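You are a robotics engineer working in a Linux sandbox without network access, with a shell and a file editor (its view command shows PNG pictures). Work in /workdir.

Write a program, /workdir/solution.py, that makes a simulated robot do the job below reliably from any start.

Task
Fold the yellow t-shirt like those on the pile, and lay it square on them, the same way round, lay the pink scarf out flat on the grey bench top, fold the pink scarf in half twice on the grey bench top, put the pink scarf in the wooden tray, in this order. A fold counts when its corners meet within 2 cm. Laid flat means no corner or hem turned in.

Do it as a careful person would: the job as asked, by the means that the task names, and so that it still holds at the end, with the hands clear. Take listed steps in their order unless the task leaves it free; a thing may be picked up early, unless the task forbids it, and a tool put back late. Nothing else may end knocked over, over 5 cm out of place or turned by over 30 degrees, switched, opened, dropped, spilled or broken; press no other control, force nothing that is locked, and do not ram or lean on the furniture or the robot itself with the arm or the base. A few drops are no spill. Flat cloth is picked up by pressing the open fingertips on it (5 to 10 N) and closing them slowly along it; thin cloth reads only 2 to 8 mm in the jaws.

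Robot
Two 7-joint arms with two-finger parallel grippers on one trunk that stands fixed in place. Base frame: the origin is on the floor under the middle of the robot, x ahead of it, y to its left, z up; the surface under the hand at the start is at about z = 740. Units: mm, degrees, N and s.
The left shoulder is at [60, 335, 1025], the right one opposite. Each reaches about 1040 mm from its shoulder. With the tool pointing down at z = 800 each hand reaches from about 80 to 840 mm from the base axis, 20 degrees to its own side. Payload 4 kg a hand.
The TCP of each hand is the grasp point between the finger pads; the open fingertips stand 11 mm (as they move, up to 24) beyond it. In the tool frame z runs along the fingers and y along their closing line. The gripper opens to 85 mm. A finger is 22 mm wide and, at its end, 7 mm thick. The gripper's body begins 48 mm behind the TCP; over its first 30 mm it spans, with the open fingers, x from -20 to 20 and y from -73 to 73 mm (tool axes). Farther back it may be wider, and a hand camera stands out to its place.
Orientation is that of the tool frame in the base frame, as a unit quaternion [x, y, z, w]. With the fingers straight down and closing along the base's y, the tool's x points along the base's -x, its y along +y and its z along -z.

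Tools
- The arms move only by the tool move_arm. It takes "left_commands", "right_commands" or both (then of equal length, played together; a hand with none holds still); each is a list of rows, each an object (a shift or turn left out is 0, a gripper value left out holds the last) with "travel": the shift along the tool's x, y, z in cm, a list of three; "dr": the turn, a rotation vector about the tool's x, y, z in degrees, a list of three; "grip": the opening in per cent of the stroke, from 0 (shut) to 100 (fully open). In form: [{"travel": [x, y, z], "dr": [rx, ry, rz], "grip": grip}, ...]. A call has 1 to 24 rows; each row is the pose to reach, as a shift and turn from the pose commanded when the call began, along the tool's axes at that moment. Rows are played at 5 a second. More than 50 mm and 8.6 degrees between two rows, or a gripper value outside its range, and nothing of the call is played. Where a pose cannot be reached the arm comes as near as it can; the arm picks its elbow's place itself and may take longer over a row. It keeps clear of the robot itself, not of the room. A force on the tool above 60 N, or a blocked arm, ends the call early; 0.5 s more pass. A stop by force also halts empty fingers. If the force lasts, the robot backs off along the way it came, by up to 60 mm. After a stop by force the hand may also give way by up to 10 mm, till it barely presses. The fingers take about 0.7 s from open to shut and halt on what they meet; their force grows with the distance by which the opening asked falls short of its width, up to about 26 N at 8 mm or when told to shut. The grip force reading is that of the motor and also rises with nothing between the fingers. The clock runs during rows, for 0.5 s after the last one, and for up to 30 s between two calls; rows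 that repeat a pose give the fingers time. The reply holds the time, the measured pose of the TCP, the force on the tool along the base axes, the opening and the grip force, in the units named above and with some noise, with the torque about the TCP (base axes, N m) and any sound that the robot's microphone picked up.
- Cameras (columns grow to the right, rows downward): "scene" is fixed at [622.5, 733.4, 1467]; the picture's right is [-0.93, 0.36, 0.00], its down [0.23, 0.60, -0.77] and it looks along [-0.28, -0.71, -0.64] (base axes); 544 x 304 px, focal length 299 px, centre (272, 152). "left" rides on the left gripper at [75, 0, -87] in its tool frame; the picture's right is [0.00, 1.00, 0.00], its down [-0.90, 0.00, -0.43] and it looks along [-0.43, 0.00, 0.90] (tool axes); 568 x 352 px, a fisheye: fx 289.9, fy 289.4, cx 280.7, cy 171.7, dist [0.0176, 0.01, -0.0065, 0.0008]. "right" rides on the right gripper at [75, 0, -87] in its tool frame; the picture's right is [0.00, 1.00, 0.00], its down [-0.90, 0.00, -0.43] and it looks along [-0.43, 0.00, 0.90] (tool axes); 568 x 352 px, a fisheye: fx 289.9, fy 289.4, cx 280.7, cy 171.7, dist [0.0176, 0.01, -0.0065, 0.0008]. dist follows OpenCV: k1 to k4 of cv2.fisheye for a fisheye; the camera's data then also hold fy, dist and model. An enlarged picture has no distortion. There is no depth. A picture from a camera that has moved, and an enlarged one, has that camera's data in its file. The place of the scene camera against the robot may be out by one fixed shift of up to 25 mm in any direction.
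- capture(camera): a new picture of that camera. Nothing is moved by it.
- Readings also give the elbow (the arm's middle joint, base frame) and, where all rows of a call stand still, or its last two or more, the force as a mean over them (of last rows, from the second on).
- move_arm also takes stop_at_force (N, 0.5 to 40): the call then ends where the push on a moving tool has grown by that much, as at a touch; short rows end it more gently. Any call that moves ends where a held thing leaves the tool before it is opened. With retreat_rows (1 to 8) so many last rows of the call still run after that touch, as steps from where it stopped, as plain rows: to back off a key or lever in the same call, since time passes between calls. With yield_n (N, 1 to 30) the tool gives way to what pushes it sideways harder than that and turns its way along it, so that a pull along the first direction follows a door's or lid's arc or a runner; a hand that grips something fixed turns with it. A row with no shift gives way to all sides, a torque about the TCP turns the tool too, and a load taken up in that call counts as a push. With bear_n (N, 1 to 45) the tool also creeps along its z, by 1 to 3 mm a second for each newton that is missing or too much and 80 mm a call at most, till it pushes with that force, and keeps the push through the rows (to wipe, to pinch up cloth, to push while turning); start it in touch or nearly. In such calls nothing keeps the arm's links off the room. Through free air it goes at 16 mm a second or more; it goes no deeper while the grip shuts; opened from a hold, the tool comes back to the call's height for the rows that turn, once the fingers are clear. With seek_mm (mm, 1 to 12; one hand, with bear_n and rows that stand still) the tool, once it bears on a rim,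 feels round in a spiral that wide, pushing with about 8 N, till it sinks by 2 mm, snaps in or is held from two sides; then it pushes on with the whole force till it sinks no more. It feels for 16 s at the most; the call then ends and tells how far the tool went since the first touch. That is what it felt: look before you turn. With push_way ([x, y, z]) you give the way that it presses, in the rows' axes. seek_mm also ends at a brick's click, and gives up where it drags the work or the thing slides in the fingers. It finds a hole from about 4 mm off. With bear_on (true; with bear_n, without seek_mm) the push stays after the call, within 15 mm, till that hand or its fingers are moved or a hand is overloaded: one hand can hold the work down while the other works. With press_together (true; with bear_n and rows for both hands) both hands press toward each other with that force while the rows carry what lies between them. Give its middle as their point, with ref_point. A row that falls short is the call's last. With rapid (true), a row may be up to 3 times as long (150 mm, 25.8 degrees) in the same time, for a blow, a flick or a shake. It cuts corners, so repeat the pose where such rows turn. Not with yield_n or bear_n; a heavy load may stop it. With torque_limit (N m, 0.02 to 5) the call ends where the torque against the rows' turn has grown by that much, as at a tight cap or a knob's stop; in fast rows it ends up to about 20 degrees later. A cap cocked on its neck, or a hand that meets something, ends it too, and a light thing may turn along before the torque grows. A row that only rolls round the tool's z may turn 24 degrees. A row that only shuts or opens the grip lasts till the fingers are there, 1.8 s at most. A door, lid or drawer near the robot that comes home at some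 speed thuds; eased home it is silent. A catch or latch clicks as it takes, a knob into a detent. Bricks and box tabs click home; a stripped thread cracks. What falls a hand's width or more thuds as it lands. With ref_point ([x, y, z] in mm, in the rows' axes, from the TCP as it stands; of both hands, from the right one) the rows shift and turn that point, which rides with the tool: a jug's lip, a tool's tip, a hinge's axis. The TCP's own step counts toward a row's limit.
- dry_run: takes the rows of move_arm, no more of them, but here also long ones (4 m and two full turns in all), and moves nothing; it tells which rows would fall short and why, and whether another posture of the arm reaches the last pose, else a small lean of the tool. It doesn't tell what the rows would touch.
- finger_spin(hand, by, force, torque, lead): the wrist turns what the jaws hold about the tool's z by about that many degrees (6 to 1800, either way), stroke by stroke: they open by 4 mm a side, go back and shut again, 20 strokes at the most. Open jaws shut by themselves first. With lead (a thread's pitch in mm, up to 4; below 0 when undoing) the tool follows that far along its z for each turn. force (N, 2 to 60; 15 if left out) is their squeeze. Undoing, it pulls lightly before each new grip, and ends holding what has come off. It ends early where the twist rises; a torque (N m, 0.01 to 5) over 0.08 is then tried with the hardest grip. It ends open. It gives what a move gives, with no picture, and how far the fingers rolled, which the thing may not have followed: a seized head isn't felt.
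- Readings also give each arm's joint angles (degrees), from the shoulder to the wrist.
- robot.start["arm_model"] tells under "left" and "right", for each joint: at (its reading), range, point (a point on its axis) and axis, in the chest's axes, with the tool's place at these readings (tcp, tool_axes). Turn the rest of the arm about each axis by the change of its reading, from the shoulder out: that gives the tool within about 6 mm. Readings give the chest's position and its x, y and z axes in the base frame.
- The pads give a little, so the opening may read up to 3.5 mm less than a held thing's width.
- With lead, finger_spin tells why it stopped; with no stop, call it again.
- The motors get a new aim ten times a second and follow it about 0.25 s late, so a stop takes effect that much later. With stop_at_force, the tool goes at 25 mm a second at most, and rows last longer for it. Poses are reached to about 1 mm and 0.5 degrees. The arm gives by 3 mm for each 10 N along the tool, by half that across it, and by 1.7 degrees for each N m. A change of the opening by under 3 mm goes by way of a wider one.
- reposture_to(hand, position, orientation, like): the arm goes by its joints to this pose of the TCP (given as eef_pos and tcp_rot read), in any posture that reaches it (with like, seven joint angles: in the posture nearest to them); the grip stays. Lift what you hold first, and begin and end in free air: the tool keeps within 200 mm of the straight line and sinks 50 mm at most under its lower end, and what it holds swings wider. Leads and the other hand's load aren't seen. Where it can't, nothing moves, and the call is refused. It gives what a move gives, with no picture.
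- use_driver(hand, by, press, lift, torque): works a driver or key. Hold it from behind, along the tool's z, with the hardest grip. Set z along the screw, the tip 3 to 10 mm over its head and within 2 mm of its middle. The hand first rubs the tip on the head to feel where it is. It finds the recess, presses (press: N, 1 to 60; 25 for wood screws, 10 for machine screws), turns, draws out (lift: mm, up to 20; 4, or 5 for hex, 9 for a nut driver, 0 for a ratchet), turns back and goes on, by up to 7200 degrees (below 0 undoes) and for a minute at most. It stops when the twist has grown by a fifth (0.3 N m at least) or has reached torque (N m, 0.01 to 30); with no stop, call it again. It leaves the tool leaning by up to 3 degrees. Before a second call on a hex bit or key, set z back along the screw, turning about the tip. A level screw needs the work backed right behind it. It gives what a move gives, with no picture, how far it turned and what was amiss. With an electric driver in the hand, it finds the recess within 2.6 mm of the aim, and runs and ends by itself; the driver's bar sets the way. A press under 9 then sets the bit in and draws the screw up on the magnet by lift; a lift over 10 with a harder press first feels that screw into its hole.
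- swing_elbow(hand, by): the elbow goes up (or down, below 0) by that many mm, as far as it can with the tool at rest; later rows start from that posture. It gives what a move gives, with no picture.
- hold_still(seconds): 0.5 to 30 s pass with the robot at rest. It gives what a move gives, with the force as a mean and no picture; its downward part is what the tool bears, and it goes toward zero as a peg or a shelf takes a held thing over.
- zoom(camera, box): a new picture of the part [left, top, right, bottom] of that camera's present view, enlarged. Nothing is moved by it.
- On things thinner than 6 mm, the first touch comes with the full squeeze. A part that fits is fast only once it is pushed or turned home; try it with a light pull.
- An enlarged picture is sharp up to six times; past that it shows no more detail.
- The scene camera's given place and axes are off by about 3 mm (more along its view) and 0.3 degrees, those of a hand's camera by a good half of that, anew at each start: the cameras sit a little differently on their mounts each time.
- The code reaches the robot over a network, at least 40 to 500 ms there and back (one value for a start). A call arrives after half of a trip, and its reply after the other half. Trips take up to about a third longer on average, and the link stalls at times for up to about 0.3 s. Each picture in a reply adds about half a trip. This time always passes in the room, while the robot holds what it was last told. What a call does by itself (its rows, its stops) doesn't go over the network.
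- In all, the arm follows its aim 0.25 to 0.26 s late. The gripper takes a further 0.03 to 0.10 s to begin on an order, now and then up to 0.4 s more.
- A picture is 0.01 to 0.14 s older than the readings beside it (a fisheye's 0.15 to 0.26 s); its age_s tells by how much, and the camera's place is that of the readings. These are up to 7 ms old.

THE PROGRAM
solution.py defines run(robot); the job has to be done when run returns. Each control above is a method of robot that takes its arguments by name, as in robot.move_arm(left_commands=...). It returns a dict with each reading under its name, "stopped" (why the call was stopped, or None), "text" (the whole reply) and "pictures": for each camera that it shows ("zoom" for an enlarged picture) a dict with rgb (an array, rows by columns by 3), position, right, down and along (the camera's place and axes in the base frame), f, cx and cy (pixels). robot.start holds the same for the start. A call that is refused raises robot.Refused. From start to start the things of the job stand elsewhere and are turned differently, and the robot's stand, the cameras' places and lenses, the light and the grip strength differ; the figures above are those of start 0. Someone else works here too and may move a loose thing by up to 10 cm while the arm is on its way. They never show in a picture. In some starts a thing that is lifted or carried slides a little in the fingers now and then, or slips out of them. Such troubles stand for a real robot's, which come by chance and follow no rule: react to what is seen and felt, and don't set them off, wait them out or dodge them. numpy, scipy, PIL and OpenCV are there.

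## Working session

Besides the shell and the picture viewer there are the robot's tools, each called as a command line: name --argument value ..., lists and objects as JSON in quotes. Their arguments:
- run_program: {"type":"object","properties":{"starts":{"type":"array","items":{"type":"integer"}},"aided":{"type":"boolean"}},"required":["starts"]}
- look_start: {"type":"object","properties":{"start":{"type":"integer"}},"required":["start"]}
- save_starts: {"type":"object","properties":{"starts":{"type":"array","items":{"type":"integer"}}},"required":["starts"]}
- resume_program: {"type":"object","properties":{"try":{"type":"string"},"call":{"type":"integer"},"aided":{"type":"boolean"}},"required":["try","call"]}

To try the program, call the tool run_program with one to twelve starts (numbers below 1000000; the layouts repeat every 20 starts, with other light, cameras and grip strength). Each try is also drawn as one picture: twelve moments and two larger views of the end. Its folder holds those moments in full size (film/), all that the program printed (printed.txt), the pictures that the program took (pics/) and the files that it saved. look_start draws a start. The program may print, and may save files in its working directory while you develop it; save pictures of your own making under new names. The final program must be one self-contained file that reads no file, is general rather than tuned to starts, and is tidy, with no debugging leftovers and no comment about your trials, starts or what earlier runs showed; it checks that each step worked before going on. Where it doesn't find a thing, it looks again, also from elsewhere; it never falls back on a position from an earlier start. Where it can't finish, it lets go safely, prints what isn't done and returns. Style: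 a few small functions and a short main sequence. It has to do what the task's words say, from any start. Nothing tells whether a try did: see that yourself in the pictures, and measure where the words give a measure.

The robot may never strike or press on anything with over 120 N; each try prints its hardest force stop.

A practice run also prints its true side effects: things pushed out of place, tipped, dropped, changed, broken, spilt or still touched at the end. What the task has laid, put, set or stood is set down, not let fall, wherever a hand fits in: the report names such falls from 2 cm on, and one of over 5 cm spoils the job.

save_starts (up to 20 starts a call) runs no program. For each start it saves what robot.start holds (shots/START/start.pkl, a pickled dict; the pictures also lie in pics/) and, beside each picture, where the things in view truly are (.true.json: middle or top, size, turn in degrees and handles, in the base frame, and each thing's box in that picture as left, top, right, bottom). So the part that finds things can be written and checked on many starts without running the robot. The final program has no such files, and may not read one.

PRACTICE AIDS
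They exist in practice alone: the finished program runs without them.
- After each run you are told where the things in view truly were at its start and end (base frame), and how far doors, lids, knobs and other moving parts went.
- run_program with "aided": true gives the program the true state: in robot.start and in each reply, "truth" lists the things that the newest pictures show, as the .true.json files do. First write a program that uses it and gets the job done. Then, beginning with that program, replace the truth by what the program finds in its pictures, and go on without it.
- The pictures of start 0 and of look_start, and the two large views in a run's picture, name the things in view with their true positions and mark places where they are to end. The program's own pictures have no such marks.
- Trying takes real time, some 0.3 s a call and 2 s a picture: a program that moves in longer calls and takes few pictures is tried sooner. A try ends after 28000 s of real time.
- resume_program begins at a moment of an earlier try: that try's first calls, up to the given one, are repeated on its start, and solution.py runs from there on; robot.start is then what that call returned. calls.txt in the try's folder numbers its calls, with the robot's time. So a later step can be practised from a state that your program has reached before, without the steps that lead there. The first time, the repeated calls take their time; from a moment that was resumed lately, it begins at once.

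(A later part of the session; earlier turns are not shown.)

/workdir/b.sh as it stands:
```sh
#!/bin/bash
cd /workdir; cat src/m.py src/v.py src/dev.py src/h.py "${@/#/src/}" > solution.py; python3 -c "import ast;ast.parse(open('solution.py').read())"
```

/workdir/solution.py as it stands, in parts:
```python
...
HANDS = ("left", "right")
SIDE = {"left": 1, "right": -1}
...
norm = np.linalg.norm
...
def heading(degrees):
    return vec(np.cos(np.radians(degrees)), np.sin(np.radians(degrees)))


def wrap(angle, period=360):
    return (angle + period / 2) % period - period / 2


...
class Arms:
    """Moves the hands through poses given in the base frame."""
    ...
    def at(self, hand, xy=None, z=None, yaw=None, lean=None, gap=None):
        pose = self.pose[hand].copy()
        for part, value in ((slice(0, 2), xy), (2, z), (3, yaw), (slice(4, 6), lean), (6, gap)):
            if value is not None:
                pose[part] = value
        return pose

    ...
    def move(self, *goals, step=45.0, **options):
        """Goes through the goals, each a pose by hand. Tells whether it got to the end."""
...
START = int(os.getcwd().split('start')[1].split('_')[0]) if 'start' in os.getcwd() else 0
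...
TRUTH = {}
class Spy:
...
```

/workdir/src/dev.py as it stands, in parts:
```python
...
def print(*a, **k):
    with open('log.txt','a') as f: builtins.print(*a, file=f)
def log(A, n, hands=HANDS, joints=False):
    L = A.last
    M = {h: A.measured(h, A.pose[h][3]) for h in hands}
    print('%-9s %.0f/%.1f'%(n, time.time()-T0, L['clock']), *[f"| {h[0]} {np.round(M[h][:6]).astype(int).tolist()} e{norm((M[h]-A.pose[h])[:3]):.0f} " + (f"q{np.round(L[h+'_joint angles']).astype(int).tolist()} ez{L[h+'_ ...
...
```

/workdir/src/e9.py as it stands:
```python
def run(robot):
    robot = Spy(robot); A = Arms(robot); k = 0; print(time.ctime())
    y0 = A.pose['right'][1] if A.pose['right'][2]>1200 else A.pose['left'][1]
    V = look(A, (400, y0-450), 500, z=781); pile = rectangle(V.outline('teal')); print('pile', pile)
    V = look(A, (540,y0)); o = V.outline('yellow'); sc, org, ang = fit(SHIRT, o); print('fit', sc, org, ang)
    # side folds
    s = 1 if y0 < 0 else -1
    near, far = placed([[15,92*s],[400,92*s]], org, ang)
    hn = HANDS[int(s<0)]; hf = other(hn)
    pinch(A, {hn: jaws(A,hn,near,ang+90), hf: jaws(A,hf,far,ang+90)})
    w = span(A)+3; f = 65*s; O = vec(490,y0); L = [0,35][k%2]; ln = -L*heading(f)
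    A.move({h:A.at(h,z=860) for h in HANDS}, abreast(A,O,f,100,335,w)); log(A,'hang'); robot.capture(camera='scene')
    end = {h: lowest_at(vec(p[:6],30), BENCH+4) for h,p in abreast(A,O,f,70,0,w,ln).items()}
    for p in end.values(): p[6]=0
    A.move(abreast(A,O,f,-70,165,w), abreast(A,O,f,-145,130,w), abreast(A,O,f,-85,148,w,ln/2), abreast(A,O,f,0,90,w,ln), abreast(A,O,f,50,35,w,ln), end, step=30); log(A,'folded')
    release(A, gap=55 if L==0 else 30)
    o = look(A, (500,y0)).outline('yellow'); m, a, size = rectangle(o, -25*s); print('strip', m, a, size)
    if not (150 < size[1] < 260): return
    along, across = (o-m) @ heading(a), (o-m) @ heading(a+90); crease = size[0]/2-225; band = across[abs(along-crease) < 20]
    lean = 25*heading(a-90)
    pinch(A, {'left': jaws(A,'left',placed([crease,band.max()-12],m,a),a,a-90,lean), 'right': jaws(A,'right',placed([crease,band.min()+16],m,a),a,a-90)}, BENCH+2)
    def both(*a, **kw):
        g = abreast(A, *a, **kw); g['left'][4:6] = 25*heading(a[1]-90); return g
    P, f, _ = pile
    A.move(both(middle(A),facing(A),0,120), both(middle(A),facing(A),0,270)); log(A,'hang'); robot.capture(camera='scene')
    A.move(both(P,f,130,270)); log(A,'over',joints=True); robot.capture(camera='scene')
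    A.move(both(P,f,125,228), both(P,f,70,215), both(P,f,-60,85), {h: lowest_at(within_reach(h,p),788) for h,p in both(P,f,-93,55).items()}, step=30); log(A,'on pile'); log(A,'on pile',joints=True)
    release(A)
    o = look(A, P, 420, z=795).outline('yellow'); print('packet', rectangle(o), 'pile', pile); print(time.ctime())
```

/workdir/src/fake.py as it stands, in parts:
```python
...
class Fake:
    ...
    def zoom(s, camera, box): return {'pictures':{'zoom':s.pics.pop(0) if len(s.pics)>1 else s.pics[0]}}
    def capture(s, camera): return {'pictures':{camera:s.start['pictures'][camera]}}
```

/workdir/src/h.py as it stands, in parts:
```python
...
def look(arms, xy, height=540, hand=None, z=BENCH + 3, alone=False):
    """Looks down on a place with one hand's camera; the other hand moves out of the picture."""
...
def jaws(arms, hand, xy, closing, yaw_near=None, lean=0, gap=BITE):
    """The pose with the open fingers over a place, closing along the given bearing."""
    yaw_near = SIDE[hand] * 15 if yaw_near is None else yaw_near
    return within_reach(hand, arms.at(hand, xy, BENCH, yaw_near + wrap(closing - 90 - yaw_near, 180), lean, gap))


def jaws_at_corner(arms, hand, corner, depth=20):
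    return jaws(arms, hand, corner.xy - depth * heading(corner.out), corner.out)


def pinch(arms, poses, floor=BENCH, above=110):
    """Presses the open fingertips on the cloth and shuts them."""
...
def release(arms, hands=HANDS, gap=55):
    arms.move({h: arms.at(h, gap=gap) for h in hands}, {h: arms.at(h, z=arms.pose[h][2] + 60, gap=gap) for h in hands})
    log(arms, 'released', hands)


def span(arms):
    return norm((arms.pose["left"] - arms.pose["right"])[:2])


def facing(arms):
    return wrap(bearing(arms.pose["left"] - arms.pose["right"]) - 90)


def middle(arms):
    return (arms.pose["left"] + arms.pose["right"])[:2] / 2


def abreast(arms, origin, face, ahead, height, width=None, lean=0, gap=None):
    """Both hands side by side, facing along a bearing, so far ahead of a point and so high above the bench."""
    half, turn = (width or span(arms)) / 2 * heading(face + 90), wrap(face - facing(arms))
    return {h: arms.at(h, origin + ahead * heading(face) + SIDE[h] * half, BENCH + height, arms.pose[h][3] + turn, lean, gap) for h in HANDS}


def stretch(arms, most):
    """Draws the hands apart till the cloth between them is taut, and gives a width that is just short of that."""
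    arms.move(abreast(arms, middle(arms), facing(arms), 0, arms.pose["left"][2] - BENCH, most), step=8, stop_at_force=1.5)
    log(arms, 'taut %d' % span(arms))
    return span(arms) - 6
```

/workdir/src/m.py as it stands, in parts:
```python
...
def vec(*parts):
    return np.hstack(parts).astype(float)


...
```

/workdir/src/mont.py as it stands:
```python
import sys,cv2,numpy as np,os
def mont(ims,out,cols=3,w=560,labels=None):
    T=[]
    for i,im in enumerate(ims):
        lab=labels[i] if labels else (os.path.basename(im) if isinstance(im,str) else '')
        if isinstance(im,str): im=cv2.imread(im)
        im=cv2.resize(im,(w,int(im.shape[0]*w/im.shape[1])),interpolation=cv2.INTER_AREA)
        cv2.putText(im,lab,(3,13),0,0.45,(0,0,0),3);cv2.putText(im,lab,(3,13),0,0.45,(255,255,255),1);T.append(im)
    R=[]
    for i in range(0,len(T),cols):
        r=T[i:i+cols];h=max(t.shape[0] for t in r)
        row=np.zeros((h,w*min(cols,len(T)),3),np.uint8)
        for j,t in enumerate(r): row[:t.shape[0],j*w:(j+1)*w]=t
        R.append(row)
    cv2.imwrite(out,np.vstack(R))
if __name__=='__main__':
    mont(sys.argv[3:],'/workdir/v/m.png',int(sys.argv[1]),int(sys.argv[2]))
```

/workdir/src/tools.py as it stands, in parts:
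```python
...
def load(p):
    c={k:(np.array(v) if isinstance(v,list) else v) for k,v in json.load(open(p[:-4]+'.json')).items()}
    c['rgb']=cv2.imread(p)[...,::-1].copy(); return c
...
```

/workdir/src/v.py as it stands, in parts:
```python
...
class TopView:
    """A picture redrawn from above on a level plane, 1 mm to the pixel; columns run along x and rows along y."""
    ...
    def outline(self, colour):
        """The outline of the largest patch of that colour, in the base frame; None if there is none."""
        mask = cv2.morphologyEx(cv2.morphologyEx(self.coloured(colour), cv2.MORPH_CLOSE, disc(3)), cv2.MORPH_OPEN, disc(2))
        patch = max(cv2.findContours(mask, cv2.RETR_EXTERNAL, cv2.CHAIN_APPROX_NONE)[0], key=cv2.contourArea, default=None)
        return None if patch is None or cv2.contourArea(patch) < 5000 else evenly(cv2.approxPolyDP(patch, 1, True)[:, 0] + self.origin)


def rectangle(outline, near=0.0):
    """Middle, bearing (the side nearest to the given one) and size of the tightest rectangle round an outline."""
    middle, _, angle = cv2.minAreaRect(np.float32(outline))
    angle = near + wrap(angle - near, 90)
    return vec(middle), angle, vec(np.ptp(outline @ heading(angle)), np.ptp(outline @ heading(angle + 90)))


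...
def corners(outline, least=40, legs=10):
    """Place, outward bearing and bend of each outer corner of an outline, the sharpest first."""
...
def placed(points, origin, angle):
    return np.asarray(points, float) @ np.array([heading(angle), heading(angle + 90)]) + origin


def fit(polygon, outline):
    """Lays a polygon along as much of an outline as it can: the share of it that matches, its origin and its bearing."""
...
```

```bash
cd /workdir; cut -c1-220 runs/011_start11/log.txt | tail -32; ls runs/011_start11/pics/*png; python3 src/mont.py 3 530 $(ls runs/011_start11/pics/*png | tail -6)
```

```text
   pic 4 zoom right
fit 0.6811590785816144 [ 283.7344038  -124.46270799] 1.7130419666513035
press     384/87.1 | l [297, -31, 740, 2, 0, 0] e4 F[-1, 0, 14] w46.0 | r [686, -21, 739, 2, 0, 0] e6 F[-2, -1, 10] w46.7
press     389/88.0 | l [297, -31, 740, 2, 0, 0] e2 F[-2, 1, 11] w45.5 | r [686, -21, 739, 2, 0, 0] e5 F[-1, 0, 9] w46.7
press     395/89.0 | l [297, -31, 740, 2, 0, 0] e1 F[-1, 2, 8] w45.5 | r [686, -21, 739, 2, 0, 0] e5 F[0, 0, 7] w46.0
shut      432/94.8 | l [298, -32, 742, 2, 0, 0] e3 F[0, 0, 12] w3.6 | r [687, -23, 742, 1, 0, 0] e8 F[0, -2, 11] w4.5
hang      450/97.7 | l [356, 54, 1076, -25, 0, 0] e2 F[0, 1, 0] w3.6 | r [712, -113, 1071, -25, 12, 4] e6 F[0, 0, 0] w3.6
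   pic 11 capture scene
   truth yell {own_corners: [[353, 68, 1042], [339, 50, 847], [626, -85, 743], [664, -59, 947]], neck: [722, -123, 983], lies_open: 0.14, top_z: 1096.0}
folded    489/103.6 | l [344, 27, 744, -25, 0, 0] e2 F[-1, -1, 7] w3.6 | r [700, -141, 743, -25, 0, 0] e5 F[-1, -1, 7] w3.6
released  508/106.3 | l [344, 27, 802, -25, 0, 0] e2 F[1, 0, 0] w55.1 | r [699, -143, 798, -25, 0, 0] e8 F[-1, 0, -1] w55.4
   pic 15 zoom right
   truth yell {own_corners: [[318, -8, 742], [307, -46, 741], [629, -72, 741], [602, -204, 745]], neck: [676, -227, 744], lies_open: 0.46, top_z: 767.0}
strip [ 501.14291382 -106.32939148] -21.956649780273438 [443.3924483  183.83696727]
press     525/114.7 | l [521, -46, 742, -112, -9, -23] e3 F[0, 3, 4] w45.8 | r [476, -172, 741, -112, 0, 0] e6 F[-2, -1, 15] w46.7
press     532/115.7 | l [521, -46, 742, -112, -9, -23] e3 F[-2, 2, 5] w45.8 | r [476, -172, 741, -112, 0, 0] e5 F[-2, 1, 12] w46.5
press     540/116.7 | l [521, -46, 742, -112, -9, -23] e3 F[-2, 3, 4] w45.8 | r [476, -172, 741, -112, 0, 0] e5 F[-1, 0, 9] w45.9
shut      596/122.5 | l [521, -47, 744, -112, -9, -23] e4 F[-2, 2, 10] w0.0 | r [477, -171, 744, -112, 0, 0] e6 F[0, 0, 12] w4.9
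   ! 21 stopped in row 3 (left hand): the held thing left the tool; the commanded pose is now the measured one
hang      611/123.8 | l [523, -54, 797, -112, -9, -24] e0 F[1, -1, 8] w0.0 | r [476, -174, 791, -112, 1, 1] e0 F[1, 1, 4] w4.9
   pic 22 capture scene
   truth yell {own_corners: [[326, -36, 742], [325, -76, 741], [612, -86, 741], [560, -212, 745]], neck: [629, -249, 744], lies_open: 0.41, top_z: 805.0}
over      675/128.1 | l [485, -524, 1004, -78, 18, -50] e7 q[68, 64, 36, 30, -55, 42, 37] ez1204 | r [512, -652, 1008, -79, -1, 0] e3 q[-24, 36, 24, 60, -13, 86, -35] ez1365
   pic 24 capture scene
   truth yell {own_corners: [[481, -584, 757], [490, -644, 797], [495, -592, 830], [529, -652, 821]], neck: [556, -677, 812], lies_open: 0.12, top_z: 1023.0}
on pile   754/132.6 | l [262, -567, 788, -79, 8, -38] e9 F[1, 0, 0] w0.0 | r [290, -698, 792, -79, 0, 0] e4 F[4, 1, 6] w4.0
on pile   754/132.6 | l [262, -567, 788, -79, 8, -38] e9 q[86, 77, 38, 32, -51, 40, 20] ez1117 | r [290, -698, 792, -79, 0, 0] e4 q[-44, 35, 20, 108, -18, 40, -4] ez1368
released  778/136.1 | l [262, -570, 846, -79, 8, -39] e10 F[0, 0, 0] w55.3 | r [291, -700, 850, -79, -1, -1] e3 F[-1, 0, 0] w55.3
   pic 28 zoom right
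   truth yell {own_corners: [[487, -579, 766], [472, -667, 787], [457, -610, 793], [477, -679, 799]], neck: [486, -701, 786], lies_open: 0.21, top_z: 831.0}
packet (array([ 395.35699463, -651.78057861]), -2.2025985717773438, array([215.0862449 , 170.34047855])) pile (array([ 369.3381958 , -614.95050049]), 12.118053436279297, array([218.57343676, 177.09889729]))
Tue Dec 22 15:26:11 2026
runs/011_start11/pics/041_zoom.png
runs/011_start11/pics/043_zoom.png
runs/011_start11/pics/046_zoom.png
runs/011_start11/pics/055_scene.png
runs/011_start11/pics/060_zoom.png
runs/011_start11/pics/070_scene.png
runs/011_start11/pics/072_scene.png
runs/011_start11/pics/077_zoom.png
```

View /workdir/v/m.png

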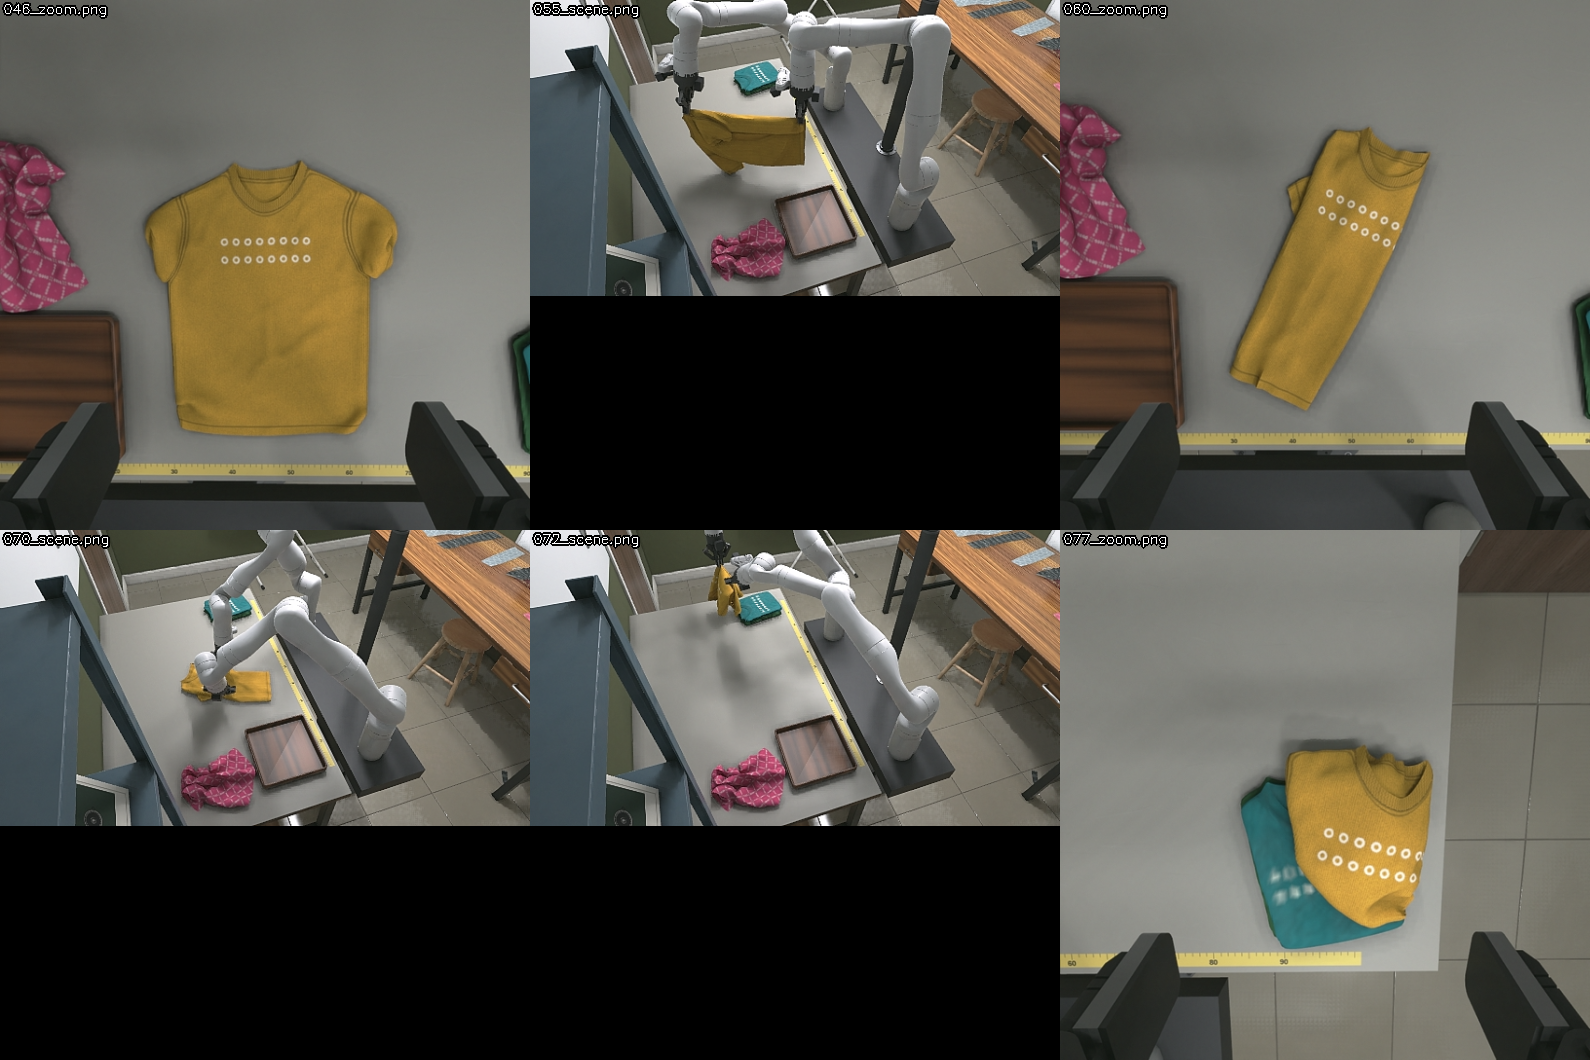

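```bash
cd /workdir; python3 - <<'E'
s=open('/workdir/src/e9.py').read()
s=s.replace("V = look(A, (400, y0-450), 500, z=781); pile = rectangle(V.outline('teal')); print('pile', pile)","pile = (vec(366,-618),11.5,0)")
s=s.replace("V = look(A, (540,y0)); o","V = TopView(robot.start['pictures']['zoom'],y0); o")
s=s.replace("abreast(A,O,f,-70,165,w), abreast(A,O,f,-145,130,w), abreast(A,O,f,-85,148,w,ln/2), abreast(A,O,f,0,90,w,ln)","abreast(A,O,f,-70,165,w), abreast(A,O,f,-185,130,w), abreast(A,O,f,-105,148,w,ln/2), abreast(A,O,f,-5,95,w,ln)")
s=s.replace("band.max()-12","band.max()-27").replace("log(A,'hang'); robot.capture(camera='scene')","log(A,'hang')")
open('/workdir/src/e9.py','w').write(s)
E
./b.sh e9.py
```

```text
(no output)
```

resume_program --try "010_start11" --call 29 --aided true

```text
start 11: the program ran to its end; ended at 128 s after 23 calls; force stops 0; side effects: none; picture: runs/012_start11/film.png
truly, at the start (base frame, mm): yellow t-shirt middle [622.0, -576.0, 774.0], its own corners (two of the hem, then the upper outer ends) [[559.0, -574.0, 742.0], [615.0, -574.0, 741.0], [656.0, -672.0, 741.0], [568.0, -494.0, 741.0]], the middle of its top edge [706.0, -592.0, 745.0], 20% lying open; pink scarf middle [643.0, 284.0, 757.0], its own corners [[676.0, 250.0, 741.0], [706.0, 364.0, 741.0], [545.0, 371.0, 741.0], [535.0, 169.0, 741.0]], 37% lying open; grey bench top top [598.0, -160.0, 740.0], turned 90.0 degrees; wooden tray top [363.0, 240.0, 746.0], turned -90.0 degrees; wooden tray middle [363.0, 240.0, 754.0], turned -90.0 degrees
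truly, at the end (base frame, mm): yellow t-shirt middle [366.0, -620.0, 796.0], its own corners (two of the hem, then the upper outer ends) [[445.0, -551.0, 792.0], [484.0, -634.0, 785.0], [414.0, -585.0, 790.0], [412.0, -655.0, 801.0]], the middle of its top edge [471.0, -622.0, 793.0], 26% lying open; pink scarf middle [643.0, 284.0, 757.0], its own corners [[676.0, 250.0, 741.0], [706.0, 364.0, 741.0], [545.0, 371.0, 741.0], [535.0, 169.0, 741.0]], 37% lying open; grey bench top top [598.0, -160.0, 740.0], turned 90.0 degrees; wooden tray top [363.0, 240.0, 746.0], turned -90.0 degrees; wooden tray middle [363.0, 240.0, 754.0], turned -90.0 degrees; folded teal t-shirt middle [365.0, -619.0, 771.0], turned -79.0 degrees; folded green t-shirt middle [376.0, -607.0, 750.0], turned -82.0 degrees
```

```bash
cd /workdir; cut -c1-200 runs/012_start11/log.txt | grep -v -e press -e pic; python3 src/mont.py 3 530 $(ls runs/012_start11/pics/*png | tail -3)
```

```text
Tue Dec 22 15:27:22 2026
fit 0.6762163159339682 [ 283.99338821 -124.76797998] 1.7999221407627317
shut      52/87.1 | l [297, -32, 742, 2, 0, 0] e4 F[-1, 0, 11] w3.9 | r [688, -23, 742, 2, 0, 0] e9 F[0, -1, 11] w3.4
hang      70/89.9 | l [353, 55, 1073, -25, 0, 0] e5 F[0, 0, -1] w3.4 | r [710, -114, 1071, -25, 12, 4] e5 F[-1, 1, 0] w3.4
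folded    118/96.6 | l [343, 23, 745, -25, 0, 0] e2 F[-1, 0, 6] w3.9 | r [700, -140, 743, -25, 0, 0] e4 F[-1, -1, 5] w3.4
released  140/99.3 | l [344, 24, 800, -25, 0, 0] e4 F[0, -1, 1] w55.5 | r [699, -140, 799, -25, 0, 0] e6 F[0, 0, 0] w55.3
   truth yell {own_corners: [[313, -12, 743], [290, -52, 742], [609, -91, 741], [586, -224, 745]], neck: [675, -228, 742], lies_open: 0.48, top_z: 765.0}
   truth pink {own_corners: [[676, 250, 741], [706, 364, 741], [545, 371, 741], [535, 169, 741]], lies_open: 0.37, top_z: 798.0}
strip [ 494.46435547 -122.49850464] -22.34673309326172 [446.22061033 173.19514554]
shut      189/111.0 | l [514, -73, 748, -112, -9, -23] e4 F[0, 0, 10] w6.7 | r [471, -187, 744, -112, 0, 0] e5 F[-1, 1, 12] w6.8
hang      208/113.2 | l [511, -69, 1007, -112, -10, -23] e6 F[0, 0, 0] w6.0 | r [470, -187, 1006, -112, 0, 0] e6 F[0, 0, 0] w6.5
over      233/116.9 | l [484, -529, 1010, -79, 19, -52] e4 q[68, 63, 27, 33, -48, 36, 38] ez1214 | r [511, -651, 1007, -79, 0, 0] e6 q[-22, 36, 27, 62, -15, 85, -33] ez1365
   truth yell {own_corners: [[482, -558, 816], [492, -622, 797], [474, -574, 865], [525, -634, 891]], neck: [531, -611, 820], lies_open: 0.1, top_z: 1030.0}
on pile   267/120.6 | l [268, -575, 799, -78, 9, -40] e7 F[2, 0, 3] w5.7 | r [297, -695, 790, -79, 1, -1] e10 F[6, -1, 13] w6.8
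on pile   267/120.6 | l [268, -575, 799, -78, 9, -40] e7 q[85, 76, 35, 32, -46, 37, 19] ez1122 | r [297, -695, 790, -79, 1, -1] e10 q[-42, 35, 22, 109, -21, 39, -1] ez1366
released  304/124.9 | l [266, -575, 852, -78, 9, -41] e5 F[0, -1, -1] w55.7 | r [291, -697, 843, -79, 0, 0] e6 F[0, -1, 0] w55.7
   truth yell {own_corners: [[445, -551, 792], [484, -634, 785], [414, -585, 790], [412, -655, 801]], neck: [471, -622, 793], lies_open: 0.26, top_z: 819.0}
packet (array([ 374.40979004, -616.11547852]), 13.813355445861816, array([215.77123057, 193.41415337])) pile (array([ 366., -618.]), 11.5, 0)
Tue Dec 22 15:32:30 2026
```

View /workdir/v/m.png

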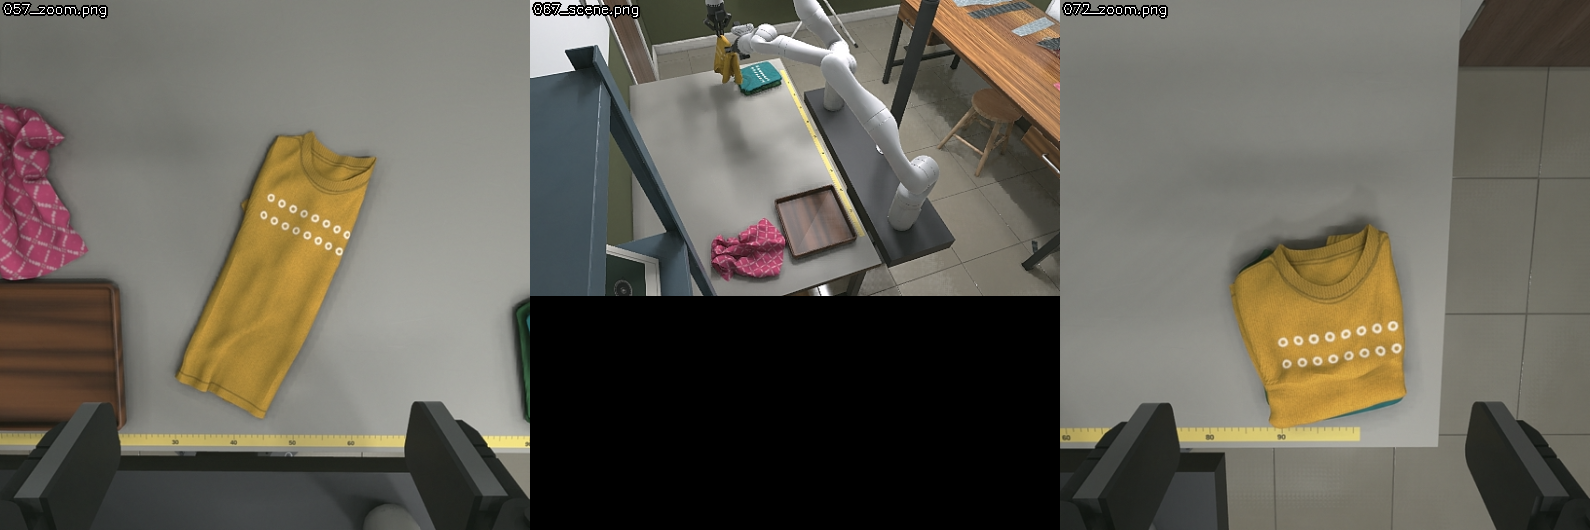

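```bash
cd /workdir
python3 - <<'E'
s=open('src/v.py').read()
s+='SCARF = 162.5 * np.array([[-1, 1], [-1, -1], [1, -1], [1, 1]])\n'
open('src/v.py','w').write(s)
s=open('src/h.py').read()
s+='''

def survey(robot, colour):
    seen = [o for c in ('left','right') if (o := TopView(robot.start['pictures'][c], 0, 765, 900).outline(colour)) is not None]
    return max(seen, key=lambda o: cv2.contourArea(np.float32(o)))
'''
open('src/h.py','w').write(s)
E
cat > src/e10.py <<'E'


def own(): return np.array(TRUTH['pink scarf']['own_corners'], float)
def run(robot):
    robot = Spy(robot); A = Arms(robot); k = START % 12; print(time.ctime())
    depth, rel, gap = [22,36][k%2], k//2%3, [45,60][k//6]; print('variant', depth, rel, gap)
    pile, scarf = (survey(robot, c) for c in ('teal','pink'))
    y0 = float(np.clip(0, pile[:,1].max()+230, scarf[:,1].min()-290)); O = vec(0,y0)
    V = look(A, (500,scarf.mean(0)[1]), 480, z=768); tray = rectangle(V.outline('brown')); print('tray', tray)
    o = look(A, scarf.mean(0), 400).outline('pink'); C = corners(o); print([(np.round(c.xy).tolist(), round(c.bend)) for c in C])
    two = [min(C, key=lambda c: norm(c.xy-p)) for p in (own()[2,:2]+(0,20), own()[3,:2])]
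    for it in range(3):
        pinch(A, {h: jaws_at_corner(A, h, c, depth if it else 20) for h,c in zip(HANDS,two)})
        A.move({h:A.at(h,z=900) for h in HANDS}, abreast(A, O, 0, 560, 350, span(A)-15)); log(A,'up')
        w = stretch(A, 340)
        path = [(760,340),(740,290),(540,100),(400,40),(370,18)] if it%2==0 else [(370,340),(390,290),(590,100),(700,40),(730,18)]
        x = path[-1][0]; back = 10 if it%2==0 else -10
        path += [[(x,3)],[(x,13)],[(x+back,3)]][rel]
        A.move(*(abreast(A, O, 0, x, z, w) for x,z in path)); log(A,'laid')
        release(A, gap=70)
        o = look(A, (540,y0), 420).outline('pink'); sc, org, ang = fit(SCARF, o); ang = wrap(ang, 90)
        K = placed(SCARF, org, ang); C = [min(corners(o), key=lambda c: norm(c.xy-p)) for p in K]
        print('fit', it, round(sc,2), 'seen', [round(norm(c.xy-p)) for c,p in zip(C,K)], 'true', [round(norm(own()[:,:2]-p,axis=1).min()) for p in K], TRUTH['pink scarf']['top_z'])
        two = [C[3],C[2]] if it%2==0 else C[:2]
    s = 1 if y0 < 0 else -1
    def fold(o, near, f, P, h):
        m, a, size = rectangle(o, near); along, across = (o-m) @ heading(a), (o-m) @ heading(a+90); band = across[abs(along) < 20]; J = {}
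        for hand, c in zip(HANDS, (band.max()-15, band.min()+15)):
            lane = along[abs(across - c + SIDE[hand]*30) < 15]; mid = (np.median(lane[lane>0]) + np.median(lane[lane<0]))/2
            J[hand] = jaws(A, hand, placed([mid,c],m,a), a, a+SIDE[hand]*90, gap=gap)
        pinch(A, J); w = span(A)
        A.move(abreast(A, middle(A), facing(A), 0, 185, w)); log(A,'up')
        A.move(*(abreast(A, P, f, x, z, w) for x,z in ((150,175),(135,135),(30,50),(-40,20),(-60,4))), step=35); log(A,'laid')
        release(A, gap=60)
        o = look(A, P, h).outline('pink'); D = norm(own()[:,None]-own(),axis=2)
        print('fold', np.round(rectangle(o,f)[2]), 'meet', np.round(np.sort(D[np.triu_indices(4,1)])), TRUTH['pink scarf']['top_z'])
        return o
    o = fold(o, 0, -45*s, vec(520,y0), 400)
    o = fold(o, 45*s, 0, vec(520,y0), 300)
    m, a, size = rectangle(o)
    pinch(A, {h: jaws(A, h, placed([-size[0]/2+16, SIDE[h]*(size[1]/2-17)],m,a), a, a+SIDE[h]*90) for h in HANDS})
    P, f, _ = tray
    A.move(abreast(A, middle(A), facing(A), 60, 210), abreast(A, P, f, 95, 200)); log(A,'up')
    A.move(*(abreast(A, P, f, x, z) for x,z in ((95,160),(75,135),(-20,55),(-62,12))), step=30); log(A,'laid')
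    release(A, gap=35)
    look(A, P, 300); D = norm(own()[:,None]-own(),axis=2); print('tray meet', np.round(np.sort(D[np.triu_indices(4,1)]))); print(time.ctime())
E
./b.sh e10.py
cat > /tmp/t.py <<'E'
exec(open('/workdir/src/tools.py').read())
from fake import Fake
os.chdir('/tmp'); os.system('rm -f log.txt')
st=pickle.load(open('/workdir/shots/0/start.pkl','rb'))['pictures']['right']
R='/workdir/runs/'
pics=[st,st,load(sorted(glob.glob(R+'008_start4/pics/*zoom.png'))[0])]
exec(open('/workdir/solution.py').read())
TRUTH['pink scarf']=dict(own_corners=[[676.0, 250.0, 741.0], [706.0, 364.0, 741.0], [545.0, 371.0, 741.0], [535.0, 169.0, 741.0]],top_z=0)
run(Fake(0,pics))
E
python3 /tmp/t.py; cut -c1-170 /tmp/log.txt | grep -v -e press -e pic | tail -18
```

```text
released  2/54.3 | l [370, 28, 803, 62, 0, 0] e0 F[0, 0, 7] w70.0 | r [370, -306, 803, -49, 0, 0] e0 F[0, 0, 7] w70.0
fit 2 0.86 seen [55, 14, 3, 2] true [242, 444, 386, 102] 0
shut      2/60.5 | l [473, 102, 736, 93, 0, 0] e0 F[0, 0, 7] w3.0 | r [476, -195, 736, -87, 0, 0] e0 F[0, 0, 7] w3.0
up        2/62.2 | l [473, 102, 925, 93, 0, 0] e0 F[0, 0, 7] w3.0 | r [476, -195, 925, -87, 0, 0] e0 F[0, 0, 7] w3.0
laid      2/67.1 | l [583, 9, 744, 47, 0, 0] e0 F[0, 0, 7] w3.0 | r [372, -202, 744, -133, 0, 0] e0 F[0, 0, 7] w3.0
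released  2/68.4 | l [583, 9, 804, 47, 0, 0] e0 F[0, 0, 7] w60.0 | r [372, -202, 804, -133, 0, 0] e0 F[0, 0, 7] w60.0
fold [332. 332.] meet [118. 161. 163. 178. 202. 259.] 0
shut      3/75.0 | l [473, 102, 736, 93, 0, 0] e0 F[0, 0, 7] w3.0 | r [476, -195, 736, -87, 0, 0] e0 F[0, 0, 7] w3.0
up        3/76.7 | l [473, 102, 925, 93, 0, 0] e0 F[0, 0, 7] w3.0 | r [476, -195, 925, -87, 0, 0] e0 F[0, 0, 7] w3.0
laid      3/80.8 | l [460, 10, 744, 92, 0, 0] e0 F[0, 0, 7] w3.0 | r [460, -288, 744, -88, 0, 0] e0 F[0, 0, 7] w3.0
released  3/82.1 | l [460, 10, 804, 92, 0, 0] e0 F[0, 0, 7] w60.0 | r [460, -288, 804, -88, 0, 0] e0 F[0, 0, 7] w60.0
fold [332. 332.] meet [118. 161. 163. 178. 202. 259.] 0
shut      3/88.3 | l [313, 94, 736, 93, 0, 0] e0 F[0, 0, 7] w3.0 | r [327, -203, 736, -87, 0, 0] e0 F[0, 0, 7] w3.0
up        3/91.4 | l [455, 381, 940, 90, 0, 0] e0 F[0, 0, 7] w3.0 | r [455, 83, 940, -90, 0, 0] e0 F[0, 0, 7] w3.0
laid      3/94.5 | l [298, 381, 752, 90, -3, -1] e0 F[0, 0, 7] w3.0 | r [298, 83, 752, -90, 0, 0] e0 F[0, 0, 7] w3.0
released  3/95.8 | l [298, 381, 812, 90, -3, -1] e0 F[0, 0, 7] w35.0 | r [298, 83, 812, -90, 0, 0] e0 F[0, 0, 7] w35.0
tray meet [118. 161. 163. 178. 202. 259.]
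Tue Dec 22 15:33:45 2026
```

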